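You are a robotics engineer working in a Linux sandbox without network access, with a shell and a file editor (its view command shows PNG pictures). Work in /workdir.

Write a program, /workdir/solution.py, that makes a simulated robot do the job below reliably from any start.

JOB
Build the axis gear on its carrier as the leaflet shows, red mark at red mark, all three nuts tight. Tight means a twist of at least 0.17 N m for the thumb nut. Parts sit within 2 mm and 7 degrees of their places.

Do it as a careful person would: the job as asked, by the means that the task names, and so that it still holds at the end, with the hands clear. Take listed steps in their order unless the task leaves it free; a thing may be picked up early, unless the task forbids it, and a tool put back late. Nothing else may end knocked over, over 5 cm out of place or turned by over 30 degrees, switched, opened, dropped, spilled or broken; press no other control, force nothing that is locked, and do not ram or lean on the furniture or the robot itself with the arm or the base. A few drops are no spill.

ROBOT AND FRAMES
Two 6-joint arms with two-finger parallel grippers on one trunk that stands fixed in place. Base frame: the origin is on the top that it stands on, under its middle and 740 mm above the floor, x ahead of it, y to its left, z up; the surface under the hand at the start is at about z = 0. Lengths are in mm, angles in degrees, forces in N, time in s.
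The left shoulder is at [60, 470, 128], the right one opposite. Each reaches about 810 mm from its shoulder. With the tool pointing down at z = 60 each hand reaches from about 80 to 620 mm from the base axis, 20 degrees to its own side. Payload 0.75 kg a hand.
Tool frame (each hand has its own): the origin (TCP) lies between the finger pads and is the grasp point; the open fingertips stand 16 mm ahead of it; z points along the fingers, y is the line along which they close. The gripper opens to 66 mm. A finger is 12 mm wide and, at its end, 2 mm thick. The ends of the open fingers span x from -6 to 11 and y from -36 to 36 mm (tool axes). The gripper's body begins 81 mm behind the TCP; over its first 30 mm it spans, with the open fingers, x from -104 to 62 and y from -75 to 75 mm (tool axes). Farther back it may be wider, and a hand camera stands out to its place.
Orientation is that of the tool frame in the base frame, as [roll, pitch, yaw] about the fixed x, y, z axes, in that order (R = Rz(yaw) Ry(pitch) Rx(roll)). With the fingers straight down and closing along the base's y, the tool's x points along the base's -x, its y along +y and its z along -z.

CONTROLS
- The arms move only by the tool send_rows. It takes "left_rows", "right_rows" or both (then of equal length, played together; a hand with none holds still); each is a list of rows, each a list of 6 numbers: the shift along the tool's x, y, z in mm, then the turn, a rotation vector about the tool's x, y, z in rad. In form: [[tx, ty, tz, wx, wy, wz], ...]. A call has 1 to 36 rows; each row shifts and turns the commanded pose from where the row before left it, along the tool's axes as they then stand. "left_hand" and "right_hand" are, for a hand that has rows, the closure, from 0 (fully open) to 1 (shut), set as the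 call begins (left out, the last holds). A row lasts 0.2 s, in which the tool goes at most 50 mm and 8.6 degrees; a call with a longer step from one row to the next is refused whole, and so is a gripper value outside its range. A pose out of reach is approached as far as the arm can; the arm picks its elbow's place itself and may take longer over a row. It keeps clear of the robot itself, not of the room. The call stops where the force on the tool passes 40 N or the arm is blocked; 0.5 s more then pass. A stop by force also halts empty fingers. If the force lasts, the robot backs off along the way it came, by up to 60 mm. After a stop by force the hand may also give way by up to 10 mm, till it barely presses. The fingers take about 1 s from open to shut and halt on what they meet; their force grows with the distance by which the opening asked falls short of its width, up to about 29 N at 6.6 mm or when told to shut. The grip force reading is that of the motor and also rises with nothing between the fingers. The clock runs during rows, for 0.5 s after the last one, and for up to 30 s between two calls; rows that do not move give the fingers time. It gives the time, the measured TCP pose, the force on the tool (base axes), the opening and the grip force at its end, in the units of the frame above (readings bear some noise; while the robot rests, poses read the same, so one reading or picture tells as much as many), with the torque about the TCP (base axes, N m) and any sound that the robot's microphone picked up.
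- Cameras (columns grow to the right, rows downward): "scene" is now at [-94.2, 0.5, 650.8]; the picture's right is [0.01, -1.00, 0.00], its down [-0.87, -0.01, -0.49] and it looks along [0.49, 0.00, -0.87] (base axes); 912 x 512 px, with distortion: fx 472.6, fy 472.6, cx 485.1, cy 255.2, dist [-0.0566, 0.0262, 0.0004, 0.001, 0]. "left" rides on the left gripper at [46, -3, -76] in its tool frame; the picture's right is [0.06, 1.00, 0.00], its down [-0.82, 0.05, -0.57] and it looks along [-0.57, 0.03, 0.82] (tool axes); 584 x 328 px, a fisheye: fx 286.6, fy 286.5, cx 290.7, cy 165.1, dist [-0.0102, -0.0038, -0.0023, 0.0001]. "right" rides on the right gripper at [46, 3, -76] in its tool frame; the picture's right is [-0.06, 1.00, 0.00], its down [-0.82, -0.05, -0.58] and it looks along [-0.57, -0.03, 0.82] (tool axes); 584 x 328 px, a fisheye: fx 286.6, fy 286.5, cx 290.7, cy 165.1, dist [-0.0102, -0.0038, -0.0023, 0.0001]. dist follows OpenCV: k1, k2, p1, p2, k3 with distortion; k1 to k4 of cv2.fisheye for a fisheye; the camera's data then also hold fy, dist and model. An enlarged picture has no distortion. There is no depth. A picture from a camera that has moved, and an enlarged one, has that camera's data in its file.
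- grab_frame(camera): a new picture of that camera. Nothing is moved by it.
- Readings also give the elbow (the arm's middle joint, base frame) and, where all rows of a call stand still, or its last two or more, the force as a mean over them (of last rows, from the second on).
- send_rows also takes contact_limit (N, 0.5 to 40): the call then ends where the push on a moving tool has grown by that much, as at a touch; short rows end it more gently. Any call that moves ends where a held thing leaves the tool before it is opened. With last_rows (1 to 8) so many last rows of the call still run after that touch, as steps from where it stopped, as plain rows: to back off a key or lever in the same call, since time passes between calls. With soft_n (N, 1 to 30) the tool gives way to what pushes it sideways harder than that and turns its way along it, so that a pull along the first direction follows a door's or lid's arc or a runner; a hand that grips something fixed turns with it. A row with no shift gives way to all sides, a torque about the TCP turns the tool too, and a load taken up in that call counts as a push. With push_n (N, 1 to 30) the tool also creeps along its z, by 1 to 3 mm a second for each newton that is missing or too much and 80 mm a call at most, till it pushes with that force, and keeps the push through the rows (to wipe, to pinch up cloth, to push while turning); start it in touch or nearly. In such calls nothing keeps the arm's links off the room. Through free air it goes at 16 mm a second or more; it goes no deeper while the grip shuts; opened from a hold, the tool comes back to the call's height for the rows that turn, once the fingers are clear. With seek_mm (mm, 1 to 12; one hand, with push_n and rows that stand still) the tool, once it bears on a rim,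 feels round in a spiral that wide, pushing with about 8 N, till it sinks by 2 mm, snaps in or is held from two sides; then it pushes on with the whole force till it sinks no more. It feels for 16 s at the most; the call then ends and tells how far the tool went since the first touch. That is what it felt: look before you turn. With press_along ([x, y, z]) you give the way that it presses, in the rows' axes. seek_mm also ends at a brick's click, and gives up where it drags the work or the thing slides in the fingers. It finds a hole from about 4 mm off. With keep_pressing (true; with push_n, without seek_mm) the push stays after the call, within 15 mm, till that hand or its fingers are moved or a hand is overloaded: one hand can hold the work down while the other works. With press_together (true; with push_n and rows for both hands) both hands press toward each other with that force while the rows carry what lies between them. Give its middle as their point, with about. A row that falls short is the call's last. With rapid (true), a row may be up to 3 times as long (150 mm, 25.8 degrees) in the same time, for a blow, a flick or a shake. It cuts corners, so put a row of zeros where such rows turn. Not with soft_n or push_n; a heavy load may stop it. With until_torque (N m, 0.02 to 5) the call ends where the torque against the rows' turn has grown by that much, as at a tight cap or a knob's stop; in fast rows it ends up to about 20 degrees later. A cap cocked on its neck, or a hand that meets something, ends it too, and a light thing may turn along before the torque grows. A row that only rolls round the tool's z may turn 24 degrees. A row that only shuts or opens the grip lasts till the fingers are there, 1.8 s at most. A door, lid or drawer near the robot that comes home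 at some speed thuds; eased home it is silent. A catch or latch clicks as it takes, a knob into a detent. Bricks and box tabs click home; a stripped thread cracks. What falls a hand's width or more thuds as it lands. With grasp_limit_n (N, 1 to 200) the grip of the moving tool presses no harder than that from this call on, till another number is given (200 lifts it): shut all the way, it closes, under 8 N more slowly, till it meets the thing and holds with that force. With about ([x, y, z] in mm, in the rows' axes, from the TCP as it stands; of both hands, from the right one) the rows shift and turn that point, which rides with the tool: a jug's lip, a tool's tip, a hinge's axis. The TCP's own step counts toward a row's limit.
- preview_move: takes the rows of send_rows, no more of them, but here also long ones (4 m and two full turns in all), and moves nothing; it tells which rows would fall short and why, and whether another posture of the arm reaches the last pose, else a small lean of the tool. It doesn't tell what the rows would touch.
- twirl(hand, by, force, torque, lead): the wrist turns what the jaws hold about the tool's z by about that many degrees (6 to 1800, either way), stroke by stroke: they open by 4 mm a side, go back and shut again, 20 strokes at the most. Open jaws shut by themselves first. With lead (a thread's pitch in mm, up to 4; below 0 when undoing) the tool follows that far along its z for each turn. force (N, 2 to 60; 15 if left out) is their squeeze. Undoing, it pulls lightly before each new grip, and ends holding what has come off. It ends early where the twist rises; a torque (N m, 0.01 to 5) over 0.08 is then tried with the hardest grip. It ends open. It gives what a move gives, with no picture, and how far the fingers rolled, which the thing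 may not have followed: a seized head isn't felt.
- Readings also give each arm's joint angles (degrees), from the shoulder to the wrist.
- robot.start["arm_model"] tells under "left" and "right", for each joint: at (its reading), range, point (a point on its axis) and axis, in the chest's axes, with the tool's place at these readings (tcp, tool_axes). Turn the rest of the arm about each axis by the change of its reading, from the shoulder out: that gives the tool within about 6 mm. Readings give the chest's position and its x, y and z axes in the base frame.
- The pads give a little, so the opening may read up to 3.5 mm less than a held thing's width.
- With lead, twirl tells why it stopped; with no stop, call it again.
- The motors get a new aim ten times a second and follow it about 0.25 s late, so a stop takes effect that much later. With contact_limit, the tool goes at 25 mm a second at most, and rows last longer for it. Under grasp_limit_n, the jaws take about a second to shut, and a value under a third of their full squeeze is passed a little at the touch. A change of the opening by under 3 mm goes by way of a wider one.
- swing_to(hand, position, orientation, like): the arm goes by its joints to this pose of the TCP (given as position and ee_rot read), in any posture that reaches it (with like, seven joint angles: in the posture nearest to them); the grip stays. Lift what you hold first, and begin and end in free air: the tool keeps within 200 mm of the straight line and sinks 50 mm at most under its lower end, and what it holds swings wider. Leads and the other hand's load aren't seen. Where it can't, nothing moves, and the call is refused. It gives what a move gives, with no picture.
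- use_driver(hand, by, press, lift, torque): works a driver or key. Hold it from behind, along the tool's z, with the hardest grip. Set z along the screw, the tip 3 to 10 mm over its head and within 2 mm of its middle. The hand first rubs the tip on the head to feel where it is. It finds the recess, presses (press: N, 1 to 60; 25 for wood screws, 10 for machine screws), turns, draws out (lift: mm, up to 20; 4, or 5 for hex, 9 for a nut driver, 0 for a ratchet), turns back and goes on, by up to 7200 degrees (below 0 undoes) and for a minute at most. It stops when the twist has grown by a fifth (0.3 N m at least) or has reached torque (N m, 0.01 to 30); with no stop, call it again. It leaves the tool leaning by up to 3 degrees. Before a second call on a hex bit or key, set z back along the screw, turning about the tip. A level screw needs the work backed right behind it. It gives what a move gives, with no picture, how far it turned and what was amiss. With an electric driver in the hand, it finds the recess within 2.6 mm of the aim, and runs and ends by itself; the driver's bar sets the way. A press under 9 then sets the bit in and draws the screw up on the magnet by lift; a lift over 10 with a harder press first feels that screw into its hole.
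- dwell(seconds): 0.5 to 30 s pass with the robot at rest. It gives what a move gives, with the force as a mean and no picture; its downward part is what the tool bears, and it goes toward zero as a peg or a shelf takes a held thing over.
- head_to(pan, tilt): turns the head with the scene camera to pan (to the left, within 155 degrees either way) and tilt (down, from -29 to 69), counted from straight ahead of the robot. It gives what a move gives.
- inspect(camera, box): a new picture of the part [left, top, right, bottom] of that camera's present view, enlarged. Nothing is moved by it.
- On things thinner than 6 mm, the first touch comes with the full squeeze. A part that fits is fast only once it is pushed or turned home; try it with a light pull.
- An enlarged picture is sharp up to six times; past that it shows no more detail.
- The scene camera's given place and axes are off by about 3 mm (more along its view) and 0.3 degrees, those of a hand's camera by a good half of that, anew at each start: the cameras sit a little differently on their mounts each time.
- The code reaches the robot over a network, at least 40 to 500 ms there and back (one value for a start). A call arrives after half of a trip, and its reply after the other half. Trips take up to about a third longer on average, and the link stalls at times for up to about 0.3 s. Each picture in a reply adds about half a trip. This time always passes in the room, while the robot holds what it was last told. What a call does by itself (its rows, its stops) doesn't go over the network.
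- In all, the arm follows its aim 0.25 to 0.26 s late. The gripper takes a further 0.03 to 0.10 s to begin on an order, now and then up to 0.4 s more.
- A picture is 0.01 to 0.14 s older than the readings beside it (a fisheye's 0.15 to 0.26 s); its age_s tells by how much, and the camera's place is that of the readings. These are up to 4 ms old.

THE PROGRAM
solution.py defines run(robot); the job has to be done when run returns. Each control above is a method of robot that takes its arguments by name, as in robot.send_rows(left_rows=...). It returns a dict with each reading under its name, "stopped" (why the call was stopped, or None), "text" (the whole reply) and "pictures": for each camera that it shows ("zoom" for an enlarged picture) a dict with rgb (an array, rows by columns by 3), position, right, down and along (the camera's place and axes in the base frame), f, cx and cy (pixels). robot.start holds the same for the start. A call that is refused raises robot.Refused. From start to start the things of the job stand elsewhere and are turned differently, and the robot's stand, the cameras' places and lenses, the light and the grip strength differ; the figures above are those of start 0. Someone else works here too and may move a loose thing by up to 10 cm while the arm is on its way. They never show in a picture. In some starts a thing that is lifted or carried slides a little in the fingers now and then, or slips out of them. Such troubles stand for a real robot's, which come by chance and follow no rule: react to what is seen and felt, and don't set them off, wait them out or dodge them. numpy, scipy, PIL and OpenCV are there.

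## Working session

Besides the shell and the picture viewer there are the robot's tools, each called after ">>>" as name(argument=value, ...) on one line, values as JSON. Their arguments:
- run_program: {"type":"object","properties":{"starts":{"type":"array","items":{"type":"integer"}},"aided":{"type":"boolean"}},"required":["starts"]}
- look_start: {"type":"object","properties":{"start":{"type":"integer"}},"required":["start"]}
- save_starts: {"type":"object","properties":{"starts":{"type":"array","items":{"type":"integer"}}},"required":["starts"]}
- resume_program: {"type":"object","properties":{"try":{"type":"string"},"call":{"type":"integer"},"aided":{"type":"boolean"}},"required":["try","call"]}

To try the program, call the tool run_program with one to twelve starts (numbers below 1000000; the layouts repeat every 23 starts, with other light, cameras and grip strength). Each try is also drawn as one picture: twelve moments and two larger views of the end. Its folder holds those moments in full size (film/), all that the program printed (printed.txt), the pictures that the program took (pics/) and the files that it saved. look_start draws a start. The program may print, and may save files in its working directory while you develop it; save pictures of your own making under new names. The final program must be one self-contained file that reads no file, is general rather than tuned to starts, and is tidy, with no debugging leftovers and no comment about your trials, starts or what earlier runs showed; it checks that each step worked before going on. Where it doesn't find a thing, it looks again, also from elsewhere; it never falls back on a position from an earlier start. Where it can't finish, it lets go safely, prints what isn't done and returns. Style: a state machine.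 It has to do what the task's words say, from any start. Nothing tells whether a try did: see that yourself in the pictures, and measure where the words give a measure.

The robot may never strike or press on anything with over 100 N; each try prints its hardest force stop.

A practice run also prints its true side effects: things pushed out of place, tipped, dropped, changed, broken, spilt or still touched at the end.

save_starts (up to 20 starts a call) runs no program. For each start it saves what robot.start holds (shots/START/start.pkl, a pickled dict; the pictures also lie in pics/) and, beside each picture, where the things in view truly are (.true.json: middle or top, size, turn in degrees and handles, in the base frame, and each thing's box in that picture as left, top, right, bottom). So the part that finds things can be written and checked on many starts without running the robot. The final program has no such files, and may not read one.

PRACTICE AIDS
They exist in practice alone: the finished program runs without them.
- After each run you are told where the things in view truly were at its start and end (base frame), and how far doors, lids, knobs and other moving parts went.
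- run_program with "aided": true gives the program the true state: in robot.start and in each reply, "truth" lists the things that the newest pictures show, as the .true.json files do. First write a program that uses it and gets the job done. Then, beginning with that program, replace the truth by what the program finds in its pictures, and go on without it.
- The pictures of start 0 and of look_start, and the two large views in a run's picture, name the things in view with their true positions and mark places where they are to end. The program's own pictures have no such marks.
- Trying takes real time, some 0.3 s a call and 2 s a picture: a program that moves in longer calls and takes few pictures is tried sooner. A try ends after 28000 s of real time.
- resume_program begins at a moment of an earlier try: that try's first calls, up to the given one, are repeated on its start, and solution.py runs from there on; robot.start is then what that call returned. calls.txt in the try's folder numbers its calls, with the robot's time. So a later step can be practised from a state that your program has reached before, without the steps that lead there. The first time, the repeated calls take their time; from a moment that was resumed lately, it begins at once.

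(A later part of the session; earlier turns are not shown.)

```bash
cd /workdir/src; cat a_geometry.py b_shapes.py c_parts.py
```

```text
import contextlib
import functools

import numpy as np
import cv2
from scipy.optimize import least_squares
from scipy.spatial.transform import Rotation

UP = np.array([0.0, 0.0, 1.0])


# ---------------------------------------------------------------- geometry

def turn(vector):
    """Rotation matrix of a rotation vector given in degrees."""
    return cv2.Rodrigues(np.radians(np.asarray(vector, float)))[0]


def turn_of(matrix):
    """Rotation vector, in degrees, of a rotation matrix."""
    return np.degrees(Rotation.from_matrix(matrix[:3, :3]).as_rotvec())


def frame(place=(0, 0, 0), axes=None, yaw=0.0):
    T = np.eye(4)
    T[:3, :3] = turn([0, 0, yaw]) if axes is None else axes
    T[:3, 3] = place
    return T


def inv(T):
    return frame(-T[:3, :3].T @ T[:3, 3], T[:3, :3].T)


def carry(T, points):
    return np.asarray(points, float) @ T[:3, :3].T + T[:3, 3]


def nudge(T, step):
    """T shifted (mm) and turned (degrees) in its own axes."""
    return T @ frame(step[:3], turn(step[3:]))


def step_between(A, B):
    D = inv(A) @ B
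    return np.r_[D[:3, 3], turn_of(D)]


def norm(v):
    return np.linalg.norm(v, axis=-1)


def unit(v):
    v = np.asarray(v, float)
    return v / np.maximum(norm(v), 1e-12)[..., None]


def wrap(angle, period=360.0):
    return (angle + period / 2) % period - period / 2


def heading(angle):
    return np.array([np.cos(np.radians(angle)), np.sin(np.radians(angle)), 0.0])


def bearing(v):
    return float(np.degrees(np.arctan2(v[1], v[0])))


def yaw_of(T):
    return bearing([T[0, 0] + T[1, 1], T[1, 0] - T[0, 1]])


def lean_of(T):
    return float(np.degrees(np.arccos(np.clip(T[2, 2], -1, 1))))


class Trouble(Exception):
    """A step did not go as planned."""
# ---------------------------------------------------------------- shapes

def circle(radius, centre=(0, 0), count=96):
    a = (np.arange(count) + 0.5) * 2 * np.pi / count
    return np.c_[np.cos(a), np.sin(a)] * radius + np.asarray(centre)[:2]


def rectangle(half_x, half_y):
    return np.array([[-1, -1], [1, -1], [1, 1], [-1, 1]], float) * [half_x, half_y]


def dee(radius, flat, centre=(0, 0)):
    outline = circle(radius)
    outline[:, 1] = np.maximum(outline[:, 1], -flat)
    return outline + centre


def resample(outline, spacing, least=16):
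    """Evenly spaced points of a closed outline, with their tangents."""
    closed = np.vstack([outline, outline[:1]])
    s = np.r_[0, np.cumsum(norm(np.diff(closed, axis=0)))]
    count = max(least, int(s[-1] / spacing))
    at = (np.arange(count) + 0.5) * s[-1] / count

    def point(t):
        return np.c_[np.interp(t % s[-1], s, closed[:, 0]), np.interp(t % s[-1], s, closed[:, 1])]
    return point(at), unit(point(at + 0.4) - point(at - 0.4))


class Shape:
    """A body made of upright slabs, with the edges that a camera can see on it.

    Its posts (x, y, radius, top) are a coarse stand-in that the hand keeps clear of.
    """
    CELL = 0.25

    def __init__(self, spacing):
        self.spacing = spacing
        self.points, self.tangents, self.posts = np.zeros((0, 3)), np.zeros((0, 3)), np.zeros((0, 4))
        self.walls, self.slabs = [], []

    def edge(self, outline, z):
        p, t = resample(outline, self.spacing)
        self.points = np.vstack([self.points, np.c_[p, np.full(len(p), z)]])
        self.tangents = np.vstack([self.tangents, np.c_[t, np.zeros(len(p))]])

    def slab(self, outline, z0, z1, holes=()):
        low, high = outline.min(0) - 1, outline.max(0) + 1
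        mask = np.zeros(np.ceil((high - low) / self.CELL).astype(int)[::-1] + 1, np.uint8)
        for loop, value in [(outline, 1)] + [(hole, 0) for hole in holes]:
            cv2.fillPoly(mask, [np.round((loop - low) / self.CELL * 16).astype(np.int32)], value, shift=4)
        mask = cv2.erode(mask, cv2.getStructuringElement(cv2.MORPH_ELLIPSE, (5, 5)))
        self.slabs.append((np.r_[low, z0 + 0.3], np.r_[high, z1 - 0.3], mask.astype(bool)))

    def column(self, outline, z0, z1, holes=()):
        """A slab whose outline is seen against what lies behind it."""
        count = max(2, int((z1 - z0) / self.spacing))
        p, t = resample(outline, 0.5, 64)
        self.walls.append((p, np.c_[t[:, 1], -t[:, 0]], z0 + (np.arange(count) + 0.5) * (z1 - z0) / count))
        self.slab(outline, z0, z1, holes)

    def block(self, outline, z0, z1, holes=()):
        """A column with sharp edges."""
        self.column(outline, z0, z1, holes)
        self.edge(outline, z0)
        for loop in [outline, *holes]:
            self.edge(loop, z1)

    def post(self, places, radius, top):
        for place in np.atleast_2d(places):
            self.posts = np.vstack([self.posts, [place[0], place[1], radius, top]])

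    def edges(self, eye):
        """Points and directions of the edges and of the outline as seen from eye."""
        points, tangents = [self.points], [self.tangents]
        for p, n, heights in self.walls:
            facing = ((eye[:2] - p) * n).sum(1) > 0
            for i in np.flatnonzero(facing != np.roll(facing, 1)):
                points.append(np.c_[np.tile((p[i] + p[i - 1]) / 2, (len(heights), 1)), heights])
                tangents.append(np.tile(UP, (len(heights), 1)))
        return np.vstack(points), np.vstack(tangents)

    def hides(self, points, eye):
        """Which of the points lie behind this body."""
        hidden = np.zeros(len(points), bool)
        ray = eye - points
        ray[np.abs(ray) < 1e-9] = 1e-9
        for low, high, mask in self.slabs:
            a, b = (low - points) / ray, (high - points) / ray
            enter = np.maximum(np.minimum(a, b).max(1), 0)
            leave = np.minimum(np.maximum(a, b).min(1), 1)
            k = np.flatnonzero((enter < leave) & ~hidden)
            if len(k):
                t = enter[k, None] + (leave - enter)[k, None] * np.linspace(0, 1, 16)
                cell = np.round((points[k, None, :2] + t[..., None] * ray[k, None, :2] - low[:2]) / self.CELL).astype(int)
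                hidden[k] = mask[cell[..., 1], cell[..., 0]].any(1)
        return hidden


class Tipped:
    """A round shape that is put in another pose."""

    def __init__(self, shape, pose):
        self.shape, self.pose, self.points = shape, pose, carry(pose, shape.points)
        radius, length = shape.posts[0, 2:]
        axis = carry(pose, np.outer(np.linspace(0.15, 0.85, 6), UP * length))
        self.posts = np.c_[axis[:, :2], np.tile([radius, self.points[:, 2].max()], (6, 1))]

    def edges(self, eye):
        points, tangents = self.shape.edges(carry(inv(self.pose), eye))
        return carry(self.pose, points), tangents @ self.pose[:3, :3].T

    def hides(self, points, eye):
        back = inv(self.pose)
        return self.shape.hides(carry(back, points), carry(back, eye))
# ---------------------------------------------------------------- parts
# Each part's frame lies under its middle and has the base's axes when it is in place; the red marks are at -x.

MIDDLE = np.zeros(3)
STUDS = [heading(a) * 28 for a in (0, 120, 240)]
DISC_HOLES = [heading(a) * 28 for a in range(0, 360, 60)]
PIN_HOLES = [heading(k * 360 / 7 - 90) * 52 for k in range(7)]
THROW = 3.0
SEAT_Z, BOSS_Z, COVER_Z, NUT_Z, SHAFT_Z, STUD_Z = 17.0, 31.2, 65.7, 71.3, 77.0, 81.0


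def grid(half_x, half_y, spacing):
    x, y = (np.linspace(-half, half, int(2 * half / spacing) + 2) for half in (half_x, half_y))
    return np.stack(np.meshgrid(x, y), -1).reshape(-1, 2)


def base_shape():
    s = Shape(3.0)
    s.block(rectangle(80, 80), 0, 6)
    s.edge(circle(68), SEAT_Z)
    s.slab(circle(68), 6, SEAT_Z)
    s.edge(circle(41), BOSS_Z - 1.5)
    s.edge(circle(39.5), BOSS_Z)
    s.slab(circle(41), SEAT_Z, BOSS_Z - 1.2)
    for corner in rectangle(68, 68):
        s.edge(circle(4.15, corner), 9.5)
    s.spacing = 1.5
    for stud in STUDS:
        s.edge(circle(3, stud), STUD_Z)
        s.column(circle(4, stud), BOSS_Z, STUD_Z - 1)
    s.edge(dee(5.9, 4.0), SHAFT_Z)
    s.column(dee(6, 4.1), BOSS_Z, SHAFT_Z)
    s.post(grid(68, 68, 18), 14, 9.5)
    s.post(MIDDLE, 68, SEAT_Z)
    s.post(MIDDLE, 41, BOSS_Z)
    s.post(MIDDLE, 6, SHAFT_Z)
    s.post(STUDS, 4, STUD_Z)
    return s


def tray_shape():
    s = Shape(3.0)
    s.block(rectangle(65, 110), 0, 14.5)
    s.post(grid(54, 99, 16), 13, 14.5)
    return s


def leaflet_shape():
    s = Shape(6.0)
    s.edge(rectangle(148.5, 207.5) + [148.5, 0], 0)
    return s


def ring_shape():
    s = Shape(2.5)
    holes = [circle(6.35, place) for place in PIN_HOLES]
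    s.block(circle(67.45), 0, 25, [circle(62.5)])
    s.edge(circle(41.3), 14)
    s.edge(circle(41.3), 0)
    s.slab(circle(64), 0, 14, [circle(41.3)] + holes)
    s.spacing = 1.5
    for hole in holes:
        s.edge(hole, 14)
    s.post(MIDDLE, 67.5, 14)
    s.post(circle(65, count=80), 2.8, 25)
    return s


def hole_shape():
    s = Shape(0.5)
    s.edge(circle(6.35), 14)
    return s


def cam_shape(side):
    s = Shape(1.0)
    hole = dee(6.4, 4.35, (0, -side * THROW))
    s.block(circle(12.8), 0, 9.8, [hole])
    s.edge(hole, 0)
    s.post(MIDDLE, 12.8, 10)
    return s


def disc_shape(side):
    t = np.linspace(0, 2 * np.pi, 360, endpoint=False)
    track = 52.8 * np.exp(1j * t) - side * 2.9 * np.exp(7j * t)
    normal = 52.8 * np.exp(1j * t) - 7 * side * 2.9 * np.exp(7j * t)
    outline = track - 7.45 * normal / np.abs(normal)
    s = Shape(2.0)
    s.block(np.c_[outline.real, outline.imag], 0, 10, [circle(13.35)] + [circle(10.4, place) for place in DISC_HOLES])
    s.post(MIDDLE, 43, 10)
    s.post([heading(a + 15 + 15 * side) * 30 for a in range(0, 360, 60)], 18.5, 10)
    return s


def rod_shape(radius, length, chamfer, bore=(), lying=False):
    s = Shape(0.8)
    end = [(radius, chamfer), (radius - chamfer, 0), *bore]
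    for r, inward in end:
        s.edge(circle(r), length - inward)
    for r, inward in end if lying else end[:1]:
        s.edge(circle(r), inward + 0.1)
    s.column(circle(radius), chamfer, length - chamfer)
    s.post(MIDDLE, radius, length)
    return s


def sleeve_shape(lying=False):
    return rod_shape(6.94, 34, 1.0, [(4.95, 0), (4.28, 0.7)], lying)


def pin_shape(lying=False):
    return rod_shape(5.94, 48, 1.5, [], lying)


def cover_shape():
    s = Shape(1.5)
    outline = cv2.convexHull(np.vstack([circle(10.8, stud) for stud in STUDS]).astype(np.float32))[:, 0]
    s.block(outline.astype(float), 0.3, 5.4, [circle(5.0, stud) for stud in STUDS])
    s.edge(circle(10.4), 21)
    s.edge(circle(7.3), 21)
    s.column(circle(11), 6, 20.3)
    s.post(MIDDLE, 25, 6)
    s.post(STUDS + [0.6 * stud for stud in STUDS], 12, 6)
    s.post(MIDDLE, 11, 21)
    return s


def nut_shape():
    s = Shape(1.0)
    s.block(circle(10.9), 16.4, 27.5)
    s.edge(circle(5.1), 28)
    s.edge(circle(6.95), 0.3)
    s.edge(circle(5.0), 0.3)
    s.column(circle(6.95), 0.3, 16.8)
    s.post(MIDDLE, 11, 28)
    return s


class Kind:
    """A sort of part. Its colour shows on the face (radius, height); it looks the same every period degrees."""

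    def __init__(self, name, shape, colour, face, period=0.0):
        self.name, self.shape, self.colour, self.period = name, shape, colour, period
        self.face = np.c_[circle(face[0], count=12), np.full(12, face[1])]
        self.radius, self.height = norm(shape.points[:, :2]).max(), shape.points[:, 2].max()
        self.body = [(shape, np.eye(4))]
        self.part, self.righted, self.pose = self, self, np.eye(4)


class Fallen(Kind):
    """A part that lies on its side or stands on its head; one carry can bring it to the state righted."""

    def __init__(self, state, righted, shape, pose, face, period):
        part = righted.part
        super().__init__(f'{state} {part.name}', Tipped(shape, pose), part.colour, face, period)
        self.part, self.righted, self.pose = part, righted, pose


def on_its_side(kind, slant=0.0):
    return frame([-kind.height / 2, 0, kind.radius - 17 * np.sin(np.radians(slant))], turn([0, 90 - slant, 0]))


BASE = Kind('base', base_shape(), 'black', (55, SEAT_Z), 360)
TRAY = Kind('tray', tray_shape(), 'grey', (40, 14.5), 180)
LEAFLET = Kind('leaflet', leaflet_shape(), 'grey', (1, 0), 360)
RING = Kind('ring', ring_shape(), 'grey', (44, 14), 360 / 7)
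HOLE = Kind('pin hole', hole_shape(), 'black', (3, 14))
GOLD_CAM = Kind('gold cam', cam_shape(-1), 'gold', (11.3, 9.8), 360)
BLACK_CAM = Kind('black cam', cam_shape(1), 'black', (11.3, 9.8), 360)
BLUE_DISC = Kind('blue disc', disc_shape(-1), 'blue', (15.5, 10), 60)
RED_DISC = Kind('red disc', disc_shape(1), 'red', (15.5, 10), 60)
SLEEVE = Kind('sleeve', sleeve_shape(), 'gold', (5.6, 34))
PIN = Kind('pin', pin_shape(), 'grey', (2.8, 48))
COVER = Kind('cover', cover_shape(), 'green', (9, 21), 120)
NUT = Kind('thumb nut', nut_shape(), 'black', (8, 28))
LYING_SLEEVE = Fallen('lying', SLEEVE, sleeve_shape(True), on_its_side(SLEEVE), (3, 13), 180)
LYING_PIN = Fallen('lying', PIN, pin_shape(True), on_its_side(PIN), (2, 11), 180)
LYING_NUT = Fallen('lying', NUT, NUT.shape, on_its_side(NUT), (3, 17), 360)
SLANTING_NUT = Fallen('slanting', NUT, NUT.shape, on_its_side(NUT, 13.5), (3, 17), 360)
INVERTED_NUT = Fallen('inverted', LYING_NUT, NUT.shape, frame(UP * NUT.height, turn([0, 180, 0])), (8, 12), 0)
SHINY_RODS = [LYING_SLEEVE, LYING_PIN]
FALLEN = SHINY_RODS + [LYING_NUT, SLANTING_NUT, INVERTED_NUT]

# The leaflet's steps: each part with its seat in the base's frame.
STEPS = ([(RING, UP * SEAT_Z),
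          (GOLD_CAM, [0, -THROW, BOSS_Z]), (BLUE_DISC, [0, -THROW, BOSS_Z]),
          (BLACK_CAM, [0, THROW, BOSS_Z + 10]), (RED_DISC, [0, THROW, BOSS_Z + 10])]
         + [(SLEEVE, stud + UP * BOSS_Z) for stud in STUDS]
         + [(PIN, hole + UP * SEAT_Z) for hole in PIN_HOLES]
         + [(COVER, UP * COVER_Z)]
         + [(NUT, stud + UP * NUT_Z) for stud in STUDS])
```

```bash
cd /workdir/src; cat d_pictures.py e_room.py
```

```text
# ---------------------------------------------------------------- pictures

EDGE = 3.0


class View:
    """A picture with its lens and the pose (T) that its camera is taken to have."""

    def __init__(self, picture):
        self.rgb = np.ascontiguousarray(picture['rgb'])
        self.size = np.array(self.rgb.shape[1::-1])
        self.focal = np.array([picture['f'], picture.get('fy', picture['f'])], float)
        self.centre = np.array([picture['cx'], picture['cy']], float)
        self.model, self.dist = picture.get('model'), picture.get('dist')
        axes = np.array([picture['right'], picture['down'], picture['along']], float).T
        self.T = frame(picture['position'], Rotation.from_matrix(axes).as_matrix())
        self.covered = np.zeros(self.rgb.shape[:2], np.uint8)

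    @functools.lru_cache(5)
    def tone(self):
        return np.sqrt(self.rgb.astype(np.float32) + 6) * 16

    def project(self, points):
        p = carry(inv(self.T), points)
        if self.model == 'fisheye':
            r = np.maximum(norm(p[..., :2]), 1e-9)
            a = np.arctan2(r, p[..., 2])
            xy = p[..., :2] * (a * np.polyval(np.r_[self.dist[::-1], 1], a * a) / r)[..., None]
        else:
            xy = p[..., :2] / np.maximum(p[..., 2:], 1e-3)
            if self.model is not None:
                k1, k2, p1, p2, k3 = self.dist
                x, y = xy[..., 0], xy[..., 1]
                r = x * x + y * y
                xy = np.stack([x * k + 2 * p1 * x * y + p2 * (r + 2 * x * x),
                               y * k + p1 * (r + 2 * y * y) + 2 * p2 * x * y], -1)
        return xy * self.focal + self.centre

    def cover(self, points):
        """Blanks the hull of these points out of the picture."""
        hull = cv2.convexHull(np.clip(self.project(points), -3000, 3000).astype(np.int32))
        cv2.fillConvexPoly(self.covered, hull, 255)

    def inside(self, pixels, margin=3):
        ok = ((pixels > margin) & (pixels < self.size - 1 - margin)).all(-1)
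        ok &= self.sample(pixels, self.covered) == 0
        if self.model == 'fisheye':
            ok &= norm((pixels - self.centre) / self.focal) < 0.98
        return ok

    def box(self, place, radius, aspect=1.0):
        """The box to enlarge so as to see a ball of that radius."""
        half = np.clip(radius * self.focal[0] / norm(place - self.T[:3, 3]), 24, self.size[1] / 2) * np.array([aspect, 1])
        middle = np.clip(self.project(np.asarray(place, float)), half, self.size - half)
        return [float(v) for v in np.r_[middle - half, middle + half]]

    @staticmethod
    def sample(pixels, image, blend=cv2.INTER_LINEAR):
        count = pixels.size // 2
        rows = np.zeros((count // 1024 + 1, 1024, 2), np.float32)
        rows.reshape(-1, 2)[:count] = pixels.reshape(-1, 2)
        out = cv2.remap(image, rows, None, blend, borderMode=cv2.BORDER_REPLICATE)
        return out.reshape(-1, *image.shape[2:])[:count].reshape(pixels.shape[:-1] + image.shape[2:])

    def in_sight(self, points, bodies):
        """Which of the points none of the bodies (shape, pose) hides."""
        seen = np.ones(len(points), bool)
        for shape, pose in bodies:
            back = inv(pose)
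            seen[seen] = ~shape.hides(carry(back, points[seen]), carry(back, self.T[:3, 3]))
        return seen

    def visible_edges(self, bodies, T, others=(), anywhere=False):
        """Edge points and directions, in the frame T, of bodies (shape, pose in T) that nothing hides."""
        placed = [(shape, T @ pose) for shape, pose in bodies]
        eye = self.T[:3, 3]
        points, tangents = [], []
        for shape, pose in placed:
            p, t = shape.edges(carry(inv(pose), eye))
            points.append(carry(pose, p))
            tangents.append(t @ pose[:3, :3].T)
        points, tangents = np.vstack(points), np.vstack(tangents)
        keep = np.flatnonzero(self.inside(self.project(points)) | anywhere)
        keep = keep[self.in_sight(points[keep], placed + list(others))]
        return carry(inv(T), points[keep]), tangents[keep] @ T[:3, :3]

    def across(self, points, tangents):
        """Pixels of edge points and the picture's directions along and across them."""
        pixels = self.project(points)
        along = unit(self.project(points + 0.05 * tangents) - pixels)
        return pixels, along, along[..., ::-1] * [1, -1]

    def profiles(self, points, tangents, reach):
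        """Edge strength on a line across each edge point, for whole pixels from -reach to reach."""
        pixels, along, normal = self.across(points, tangents)
        s = np.arange(-reach - 2, reach + 3)
        grid = (pixels[:, None, None] + normal[:, None, None] * s[:, None, None]
                + along[:, None, None] * np.array([-2, -1, 0, 1, 2])[:, None])
        line = self.sample(grid, self.tone()).mean(2)
        slope = (2 * (line[:, 3:-1] - line[:, 1:-3]) + line[:, 4:] - line[:, :-4]) / 8
        return pixels, normal, norm(slope)

    @functools.lru_cache(6)
    def grain(self, sigma):
        """For each pixel, how clearly an edge runs by and which way (as the doubled angle of its normal)."""
        smooth = cv2.GaussianBlur(self.tone(), (0, 0), sigma)
        gx, gy = (cv2.Sobel(smooth, cv2.CV_32F, *order) * (max(1.0, sigma) / 8) for order in ((1, 0), (0, 1)))
        xx, yy, xy = (cv2.transform(a * b, np.ones((1, 3))) for a, b in ((gx, gx), (gy, gy), (gx, gy)))
        return cv2.GaussianBlur(np.dstack([xx - yy, 2 * xy]) / (xx + yy + EDGE ** 2)[..., None], (0, 0), sigma)


def spots(reach, cell):
    """Level shifts on a grid within the reach."""
    line = np.arange(-(reach // cell), reach // cell + 1) * cell
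    shifts = np.stack(np.meshgrid(line, line, [0.0]), -1).reshape(-1, 3)
    return shifts[norm(shifts) <= reach]


def spun(T, yaws):
    """T turned about the upright by each of the yaws."""
    return [frame(T[:3, 3], turn(UP * yaw) @ T[:3, :3]) for yaw in yaws]


def sweep(view, bodies, poses, shifts, cell, others=(), count=1, apart=6.0, in_part=False):
    """The best of the poses, each tried at all the shifts, with their scores. In part, what is out of view does not count."""
    blur = cell * view.focal[0] / norm(poses[0][:3, 3] + shifts.mean(0) - view.T[:3, 3])
    field = view.grain(round(max(2.0, 1.2 * blur)) / 3)
    scores = np.zeros((len(poses), len(shifts)))
    for pose, score in zip(poses, scores):
        points, tangents = view.visible_edges(bodies, frame(shifts.mean(0)) @ pose, others, anywhere=True)
        stride = len(points) // 160 + 1
        points, tangents = carry(pose, points[::stride]), tangents[::stride] @ pose[:3, :3].T
        for first in range(0, len(shifts) * (len(points) > 0), 250):
            pixels, _, normal = view.across(points + shifts[first:first + 250, None], tangents)
            a, b = np.moveaxis(view.sample(pixels, field), -1, 0)
            x, y = np.moveaxis(normal, -1, 0)
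            seen = view.inside(pixels)
            score[first:first + 250] = ((a * (x * x - y * y) + b * 2 * x * y) * seen).mean(1) / (seen.mean(1) + 0.1) ** in_part
    best, found = scores.max(0), []
    while len(found) < count and best.max() > 0:
        k = best.argmax()
        found.append((best[k], frame(shifts[k]) @ poses[scores[:, k].argmax()]))
        best[norm(shifts - shifts[k]) < apart] = 0
    return found


def nearest_edges(strength, width):
    """For each profile the offset and the clearness of its best peak near the middle."""
    reach = strength.shape[1] // 2
    a, b, c = strength[:, :-2], strength[:, 1:-1], strength[:, 2:]
    s = np.arange(1 - reach, reach)
    clear = b * b / (b * b + EDGE ** 2) * ((b >= a) & (b > c))
    best = (clear * b ** 0.3 * np.exp(-0.5 * (s / width[:, None]) ** 2)).argmax(1)
    k = np.arange(len(best))
    a, b, c = a[k, best], b[k, best], c[k, best]
    return s[best] + np.clip(0.5 * (a - c) / np.minimum(a - 2 * b + c, -1e-6), -0.5, 0.5), clear[k, best]


class Fit:
    """The pose T of some bodies that lays their edges on those of the views."""

    def __init__(self, views, bodies, start, spread, others=(), widths=(2.0, 1.0, 0.5, 0.25), prior=None):
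        T, prior = start, start if prior is None else prior
        hold = np.diag(1 / np.maximum(np.asarray(spread, float), 1e-3) ** 2)
        self.T, self.share, self.count, self.info = T, 0.0, 0, hold
        for width in widths:
            seen = [(view, *view.visible_edges(bodies, T, others)) for view in views]
            seen = [item for item in seen if len(item[1]) > 3]
            if not seen:
                return
            for _ in range(3):
                J, r, clear, tolerance = map(np.concatenate, zip(*(self.match(*item, T, width) for item in seen)))
                step, offset = np.zeros(6), step_between(prior, T)
                for _ in range(4):
                    agree = clear / (1 + ((r - J @ step) / tolerance) ** 2) ** 2
                    w = agree / (2 * tolerance) ** 2
                    self.info = J.T @ (J * w[:, None]) + hold
                    step = np.linalg.solve(self.info, J.T @ (w * r) - hold @ offset)
                T = nudge(T, step)
        self.T, self.share, self.count = T, float(agree.mean()), len(agree)

    @staticmethod
    def match(view, points, tangents, T, width):
        world = carry(T, points)
        scale = view.focal[0] / norm(world - view.T[:3, 3])
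        width = np.maximum(width * scale, 1.0)
        pixels, normal, strength = view.profiles(world, tangents @ T[:3, :3].T, int(2 * width.max()) + 2)
        offset, clear = nearest_edges(strength, width)
        J = np.stack([((view.project(carry(nudge(T, d), points)) - pixels) * normal).sum(1) / 0.01
                      for d in np.eye(6) * 0.01], 1)
        return J, offset, clear, width * 0.8


def best_fit(view, kind, poses, shifts, spread, others, trust=1.0):
    """The best fit of a part, begun from the first and likeliest of the poses, and from what a near and a wide sweep find."""
    spread = np.array(spread) * [1, 1, 1, 1, 1, bool(kind.period)]
    starts = poses[:1]
    for some_poses, some_shifts, count in ((poses[:3], shifts[norm(shifts) < 4.5], 2), (poses, shifts, 5)):
        starts += [T for _, T in sweep(view, kind.body, some_poses, some_shifts, 1, others, count, 2.2, in_part=True)]
    fits = [Fit([view], kind.body, T, spread, others, (1.5, 0.7, 0.3, 0.2)) for T in starts]
    return max(fits, key=lambda fit: fit.share - trust * norm(step_between(poses[0], fit.T).reshape(2, 3)) @ [0.007, 0.004])
# ---------------------------------------------------------------- the table and what stands on it

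HUES = {'wood': (0, 0), 'grey': (-0.18, 0.27), 'gold': (0.09, -0.74), 'blue': (-0.61, 0.84),
        'red': (0.93, 0.15), 'green': (-1.05, -0.24)}
COLOUR_BITS = {colour: 1 << k for k, colour in enumerate([*HUES, 'black'])}
SHOULDERS = {'left': np.array([60.0, 470.0, 128.0]), 'right': np.array([60.0, -470.0, 128.0])}
OWN_POSTS = np.array([[x, y, radius, top] for x, y, _ in SHOULDERS.values() for radius, top in ((103, 5), (71, 175))]
                     + [[0, 0, 56, 12], [0, 0, 46, 92], [0, 0, 24, 700]])
TRAY_HOLES_Z = 4.0


def level(points, z=0.0):
    return np.c_[points[:, :2], np.full(len(points), z)]


def upright(T, z=None):
    """T stood straight, at the height z if that is given."""
    return frame([T[0, 3], T[1, 3], T[2, 3] if z is None else z], yaw=yaw_of(T))


def colours_of(view, wood):
    """For each pixel, a bit for each colour that it may show, judged against the wood. Dull steel and shiny black overlap."""
    shade = np.log((cv2.GaussianBlur(view.rgb.astype(np.float32), (0, 0), 1.0) + 4) / np.float32(wood + 4))
    hue, light = shade[..., [0, 2]] - shade[..., 1:2], shade[..., 1]
    nearest = np.argmin([norm(hue - np.float32(known)) for known in HUES.values()], 0)
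    masks = {colour: nearest == k for k, colour in enumerate(HUES)}
    masks['black'], masks['grey'] = masks['grey'] & (light < -0.45), masks['grey'] & (light > -0.9)
    return sum(mask * np.uint8(COLOUR_BITS[colour]) for colour, mask in masks.items())


def close_colours(view):
    """The colours of a hand camera's view, whose warmest quarter is taken to be wood."""
    rgb = view.rgb[::4, ::4].reshape(-1, 3).astype(float)
    warmth = (rgb[:, 0] - rgb[:, 2]) / (rgb[:, 1] + 30) - view.covered[::4, ::4].ravel()
    return colours_of(view, np.median(rgb[warmth >= np.percentile(warmth, 75)], 0))


def coloured(view, colour, points):
    """Whether each point shows that colour."""
    pixels = view.project(points)
    return (view.sample(pixels, view.colours, cv2.INTER_NEAREST) & COLOUR_BITS[colour] > 0) & view.inside(pixels)


def streak(view, kind, T):
    """The pose near T of a shiny lying rod, whose edges are lost in reflections, by the streak of its colour; or None."""
    half = np.array([kind.part.height / 2, kind.part.radius])
    around = level(grid(*(half + [9, 6]), 0.7), 1.3 * half[1])
    for _ in range(4):
        hits = coloured(view, kind.colour, carry(T, around))
        points = around[hits, :2] @ [1, 1j]
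        if len(points) < 50:
            return None
        middle = points.mean()
        T = T @ frame([middle.real, middle.imag, 0], yaw=np.angle(((points - middle) ** 2).sum(), deg=True) / 2)
    off = np.abs(around[:, :2])
    core, ends, halo = (off < half * [1, 0.4]).all(1), off[:, 0] > 0.7 * half[0], (off > half + 3).any(1)
    return T if min(hits[core].mean(), hits[core & ends].mean() + 0.1) - 3 * hits[halo].mean() > 0.55 else None


def turned_to_mark(views, T):
    """The ring's pose turned by whole holes so that its red mark lies at -x, and how plain the mark is."""
    marks = np.array([heading(180 + a) * 65 + UP * 25 for a in np.arange(-2.5, 2.6, 0.5)])
    poses = [nudge(T, [0, 0, 0, 0, 0, k * RING.period]) for k in range(7)]
    redness = np.zeros(7)
    for view in views:
        pixels = view.project(np.array([carry(pose, marks) for pose in poses]))
        rgb = view.sample(pixels, view.rgb).astype(float) + 4
        red = np.log(rgb[..., 0] * rgb[..., 2] / rgb[..., 1] ** 2)
        redness = np.maximum(redness, ((red - np.median(red)) * view.inside(pixels)).max(1))
    return poses[redness.argmax()], np.diff(np.sort(redness))[-1]


class Thing:
    """A thing of a kind at its pose T."""

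    def __init__(self, kind, T, score=1.0):
        self.kind, self.T, self.score = kind, T, score

    @property
    def place(self):
        return self.T[:3, 3]

    @property
    def middle(self):
        return carry(self.T, UP * self.kind.height / 2)

    @property
    def hull(self):
        return carry(self.T, self.kind.shape.points)

    @property
    def posts(self):
        if self.kind is LEAFLET:
            points = carry(self.T, level(grid(148.5, 207.5, 20) + [148.5, 0]))
            return np.c_[points[:, :2], np.full(len(points), 10.0), points[:, 2] + 10]
        own = self.kind.shape.posts
        tops = carry(self.T, own[:, [0, 1, 3]])
        return np.c_[tops[:, :2], own[:, 2], tops[:, 2]]

    def matches(self, other):
        return other.kind is self.kind and norm(other.place - self.place) < 5

    def clashes(self, other):
        a, b = self.posts, other.posts
        return (norm(a[:, None, :2] - b[:, :2]) < a[:, 2:3] + b[:, 2] - 4).any()


class Room:
    """What is known of the table: the base, the fixed things, the loose parts and those built in.

    Mirages are parts that a close look did not bear out.
    """

    def __init__(self):
        self.base = self.camera_error = None
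        self.fixtures, self.loose, self.built = [], [], []
        self.strangers, self.sides = np.zeros((0, 4)), {}
        self.mirages = []

    @property
    def things(self):
        return [self.base] + self.fixtures + self.loose + self.built

    def posts(self, without=None):
        return np.vstack([OWN_POSTS, self.strangers] + [thing.posts for thing in self.things if thing is not without])

    def floor(self, kind, place):
        """The height at which a part rests at that place."""
        trays = [thing for thing in self.fixtures if thing.kind is TRAY]
        on_tray = any((np.abs(carry(inv(tray.T), place)[:2]) < [63, 108]).all() for tray in trays)
        return on_tray * (TRAY_HOLES_Z if kind in (PIN, SLEEVE, NUT) else TRAY.height)

    @contextlib.contextmanager
    def moved(self, part, thing):
        """The room as it would be with that thing in the part's stead."""
        loose = self.loose
        self.loose = [thing if other is part else other for other in loose]
        yield
        self.loose = loose

    def on_base(self, thing):
        return (np.abs(carry(inv(self.base.T), thing.place)[:2]) < 80).all()

    def screens(self, place, reach, without=None):
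        """The bodies near a place, which may hide what is looked for there."""
        return [(thing.kind.shape, thing.T) for thing in self.things
                if thing is not without and norm(thing.place[:2] - place[:2]) < reach + thing.kind.radius]

    def assembly(self):
        """The base with the parts built in, as bodies in its frame."""
        return BASE.body + [(thing.kind.shape, inv(self.base.T) @ thing.T) for thing in self.built]


class Search:
    """Finds loose parts in some views; each view is searched at its share of the places on the table."""
    TABLE = level(grid(355, 600, 1.5) + [305, 0])

    def __init__(self, room, views):
        self.room, self.views = room, views
        places = self.TABLE[(self.TABLE[:, 1] < room.sides['left']) & (self.TABLE[:, 1] > -room.sides['right'])]
        places = places[norm(places - room.base.place) > 80]
        off_middle = np.array([np.abs(view.project(places + UP * 15) / view.size - 0.5).max(1) for view in views])
        self.shares = [places[(off_middle.min(0) < 0.5) & (off_middle.argmin(0) == k)] for k in range(len(views))]

    def candidates(self, kind):
        """Everything that looks like a part of this kind."""
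        found = []
        cell = 3 if kind.radius > 15 else 1.5
        yaws = np.arange(0, kind.period, min(30.0, (200 if kind.radius > 30 else 300) / kind.radius)) if kind.period else [0]
        for view, places in zip(self.views, self.shares):
            places = places[::1 if cell < 2 else 3]
            places = places[coloured(view, kind.colour, places + kind.face[0])]
            places = places[coloured(view, kind.colour, places[:, None] + kind.face[::2]).mean(1) > 0.55]
            if len(places):
                for score, T in sweep(view, kind.body, spun(frame(), yaws), places, cell, count=8, apart=kind.radius * 1.5):
                    if score > 0.2:
                        found += self.closer(view, kind, upright(T, self.room.floor(kind, T[:3, 3])), yaws)
        return found

    def closer(self, view, kind, T, yaws):
        """A list with the part near T, if a closer study bears it out."""
        lying = streak(view, kind, T) if kind in SHINY_RODS else None
        if lying is not None:
            return [Thing(kind, lying, 0.58)]
        near = sweep(view, kind.body, spun(T, [0] if kind.radius > 30 else yaws), spots(6 + round(T[2, 3] / 2), 1), 1)
        if not near or near[0][0] < 0.3:
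            return []
        views = [other for other in self.views if other.inside(other.project(carry(T, kind.face))).any()]
        fit = Fit(views, kind.body, near[0][1], [3, 3, 0.3, 0.1, 0.1, 8 if kind.period else 0.01], widths=(1.5, 0.7))
        T = upright(fit.T, T[2, 3])
        score = max((score for other in views for score, _ in sweep(other, kind.body, [T], spots(0, 1), 1)), default=0)
        face = np.max([coloured(other, kind.colour, carry(T, kind.face)) for other in views or [view]], 0)
        face &= view.in_sight(carry(T, kind.face), [(thing.kind.shape, thing.T) for thing in self.room.built])
        if score < 0.45 or face.mean() < 0.5:
            return []
        return [Thing(kind, turned_to_mark(views, T)[0] if kind is RING else T, score)]

    def add_parts(self, wanted):
        """Adds to the loose parts, the plainest first, till there are as many of each sort as are wanted."""
        room = self.room
        kinds = [kind for kind in [*dict.fromkeys(wanted), *FALLEN] if kind.part in wanted]
        found = [thing for kind in kinds for thing in self.candidates(kind)]
        for thing in found:
            thing.score -= 0.05 * (thing.kind in FALLEN) + 0.12 * sum(map(thing.matches, room.mirages))
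        for thing in sorted(found, key=lambda thing: -thing.score):
            taken = [other for other in room.loose if other.kind.part is thing.kind.part]
            if len(taken) < wanted.count(thing.kind.part) and thing.score > 0.3 and not any(map(thing.clashes, room.loose)):
                room.loose.append(thing)
        return found


class Glance(Search):
    """A search in one picture of a hand camera."""

    def __init__(self, room, view):
        for thing in room.things:
            if thing.kind is not TRAY:
                view.cover(thing.hull)
        view.colours = close_colours(view)
        super().__init__(room, [view])

    def find_part(self, kind):
        """Adds one more part of that sort, if one is to be seen. It is then no stranger any more."""
        room, known = self.room, len(self.room.loose)
        self.add_parts([kind] * (1 + sum(thing.kind.part is kind for thing in room.loose)))
        for part in room.loose[known:]:
            room.strangers = room.strangers[norm(room.strangers[:, :2] - part.place[:2]) > kind.radius + kind.height + 10]


class Survey(Search):
    """A search of the whole table, in a picture of the scene camera and enlarged tiles of it."""
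    TILES = [np.array([x, y, 15.0]) for x in (70, 275, 500) for y in (-400, -135, 135, 400)]

    def __init__(self, room, whole, tiles):
        self.room, self.whole, self.views = room, whole, tiles
        wood = np.median(whole.sample(whole.project(level(grid(200, 400, 15) + [300, 0])), whole.rgb), 0)
        if room.base is None:
            self.find_base()
        for view in [whole] + tiles:
            view.T, view.colours = inv(room.camera_error) @ view.T, colours_of(view, wood)
            for x, y, radius, top in OWN_POSTS[OWN_POSTS[:, 3] > 10]:
                view.cover(np.vstack([level(circle(radius, (x - back, y)), z) for back in (0, 99) for z in (0, min(top, 120))]))
        self.find_sides()
        self.find_fixtures()
        super().__init__(room, tiles)
        self.shares = [places[whole.inside(whole.project(places))] for places in self.shares]

    def find_base(self):
        """Finds the base, and by it how far the camera's given pose is off."""
        found = sweep(self.whole, BASE.body, spun(frame([290, 0, 0]), range(-18, 19, 6)), spots(240, 4), 4, count=3, apart=30)
        spread = [5, 5, 4, 0.3, 0.3, 5]
        for _, start in found:
            rough = Fit([self.whole], BASE.body, start, spread, widths=(4, 2, 1))
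            fit = Fit(self.views, BASE.body, rough.T, spread, widths=(4, 2, 1, 0.5))
            if fit.share > 0.3:
                self.room.base = Thing(BASE, upright(fit.T, 0))
                self.room.camera_error = fit.T @ inv(self.room.base.T)
                return
        raise Trouble('the base is not to be seen')

    def find_fixtures(self):
        self.room.fixtures = []
        beside = frame(self.room.base.place + [0, -240, 0])
        for score, T in sweep(self.whole, TRAY.body, spun(beside, range(-24, 25, 3)), spots(120, 4), 4):
            fit = Fit(self.views, TRAY.body, T, [5, 5, 0.3, 0.1, 0.1, 5], widths=(4, 2, 1))
            if fit.share > 0.3:
                self.room.fixtures.append(Thing(TRAY, upright(fit.T, 0), fit.share))
        leaning = frame([520, 0, 2], turn([0, -63, 0]))
        for score, T in sweep(self.whole, LEAFLET.body, spun(leaning, range(-24, 25, 3)), level(grid(110, 280, 7)), 7):
            fit = Fit([self.whole], LEAFLET.body, T, [3, 9, 9, 4, 2, 2], widths=(8, 4, 2))
            self.room.fixtures.append(Thing(LEAFLET, fit.T, score))
            self.whole.cover(self.room.fixtures[-1].hull)

    def find_sides(self):
        """How far the table reaches to either side; a wall may stand there."""
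        rows = np.array([[[x, y, 0.0] for y in range(0, 1000, 5)] for x in range(300, 601, 30)])
        for side, sign in (('left', 1), ('right', -1)):
            wood = coloured(self.whole, 'wood', rows * [1, sign, 1])
            stretch = cv2.erode(wood.astype(np.uint8), np.ones((1, 7), np.uint8))
            self.room.sides[side] = np.median((stretch * rows[..., 1]).max(1)) + 15

    def find_parts(self, wanted):
        """Finds the loose parts anew, but for those on the base."""
        self.room.loose = [thing for thing in self.room.loose if self.room.on_base(thing)]
        return self.add_parts(wanted)

    def find_strangers(self):
        """Posts for whatever else is not wood, as tall as the picture allows."""
        view = self.whole
        for thing in self.room.things:
            view.cover(np.vstack([thing.hull + shift for shift in spots(7, 7)]))
        for x, y, radius, top in OWN_POSTS:
            view.cover(np.vstack([level(circle(1.1 * radius + 10, (x, y)), z) for z in (0, min(top, 175))]))
        places = level(grid(290, 600, 9) + [330, 0])
        heights = np.arange(0, 91, 6)
        pixels = view.project(places[:, None] + heights[:, None] * UP)
        solid = ~coloured(view, 'wood', places[:, None] + heights[:, None] * UP) & view.inside(pixels)
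        tops = np.cumprod(solid, 1).sum(1) * 6.0
        self.room.strangers = np.c_[places[:, :2], np.full(len(places), 7.0), tops][tops > 6]
```

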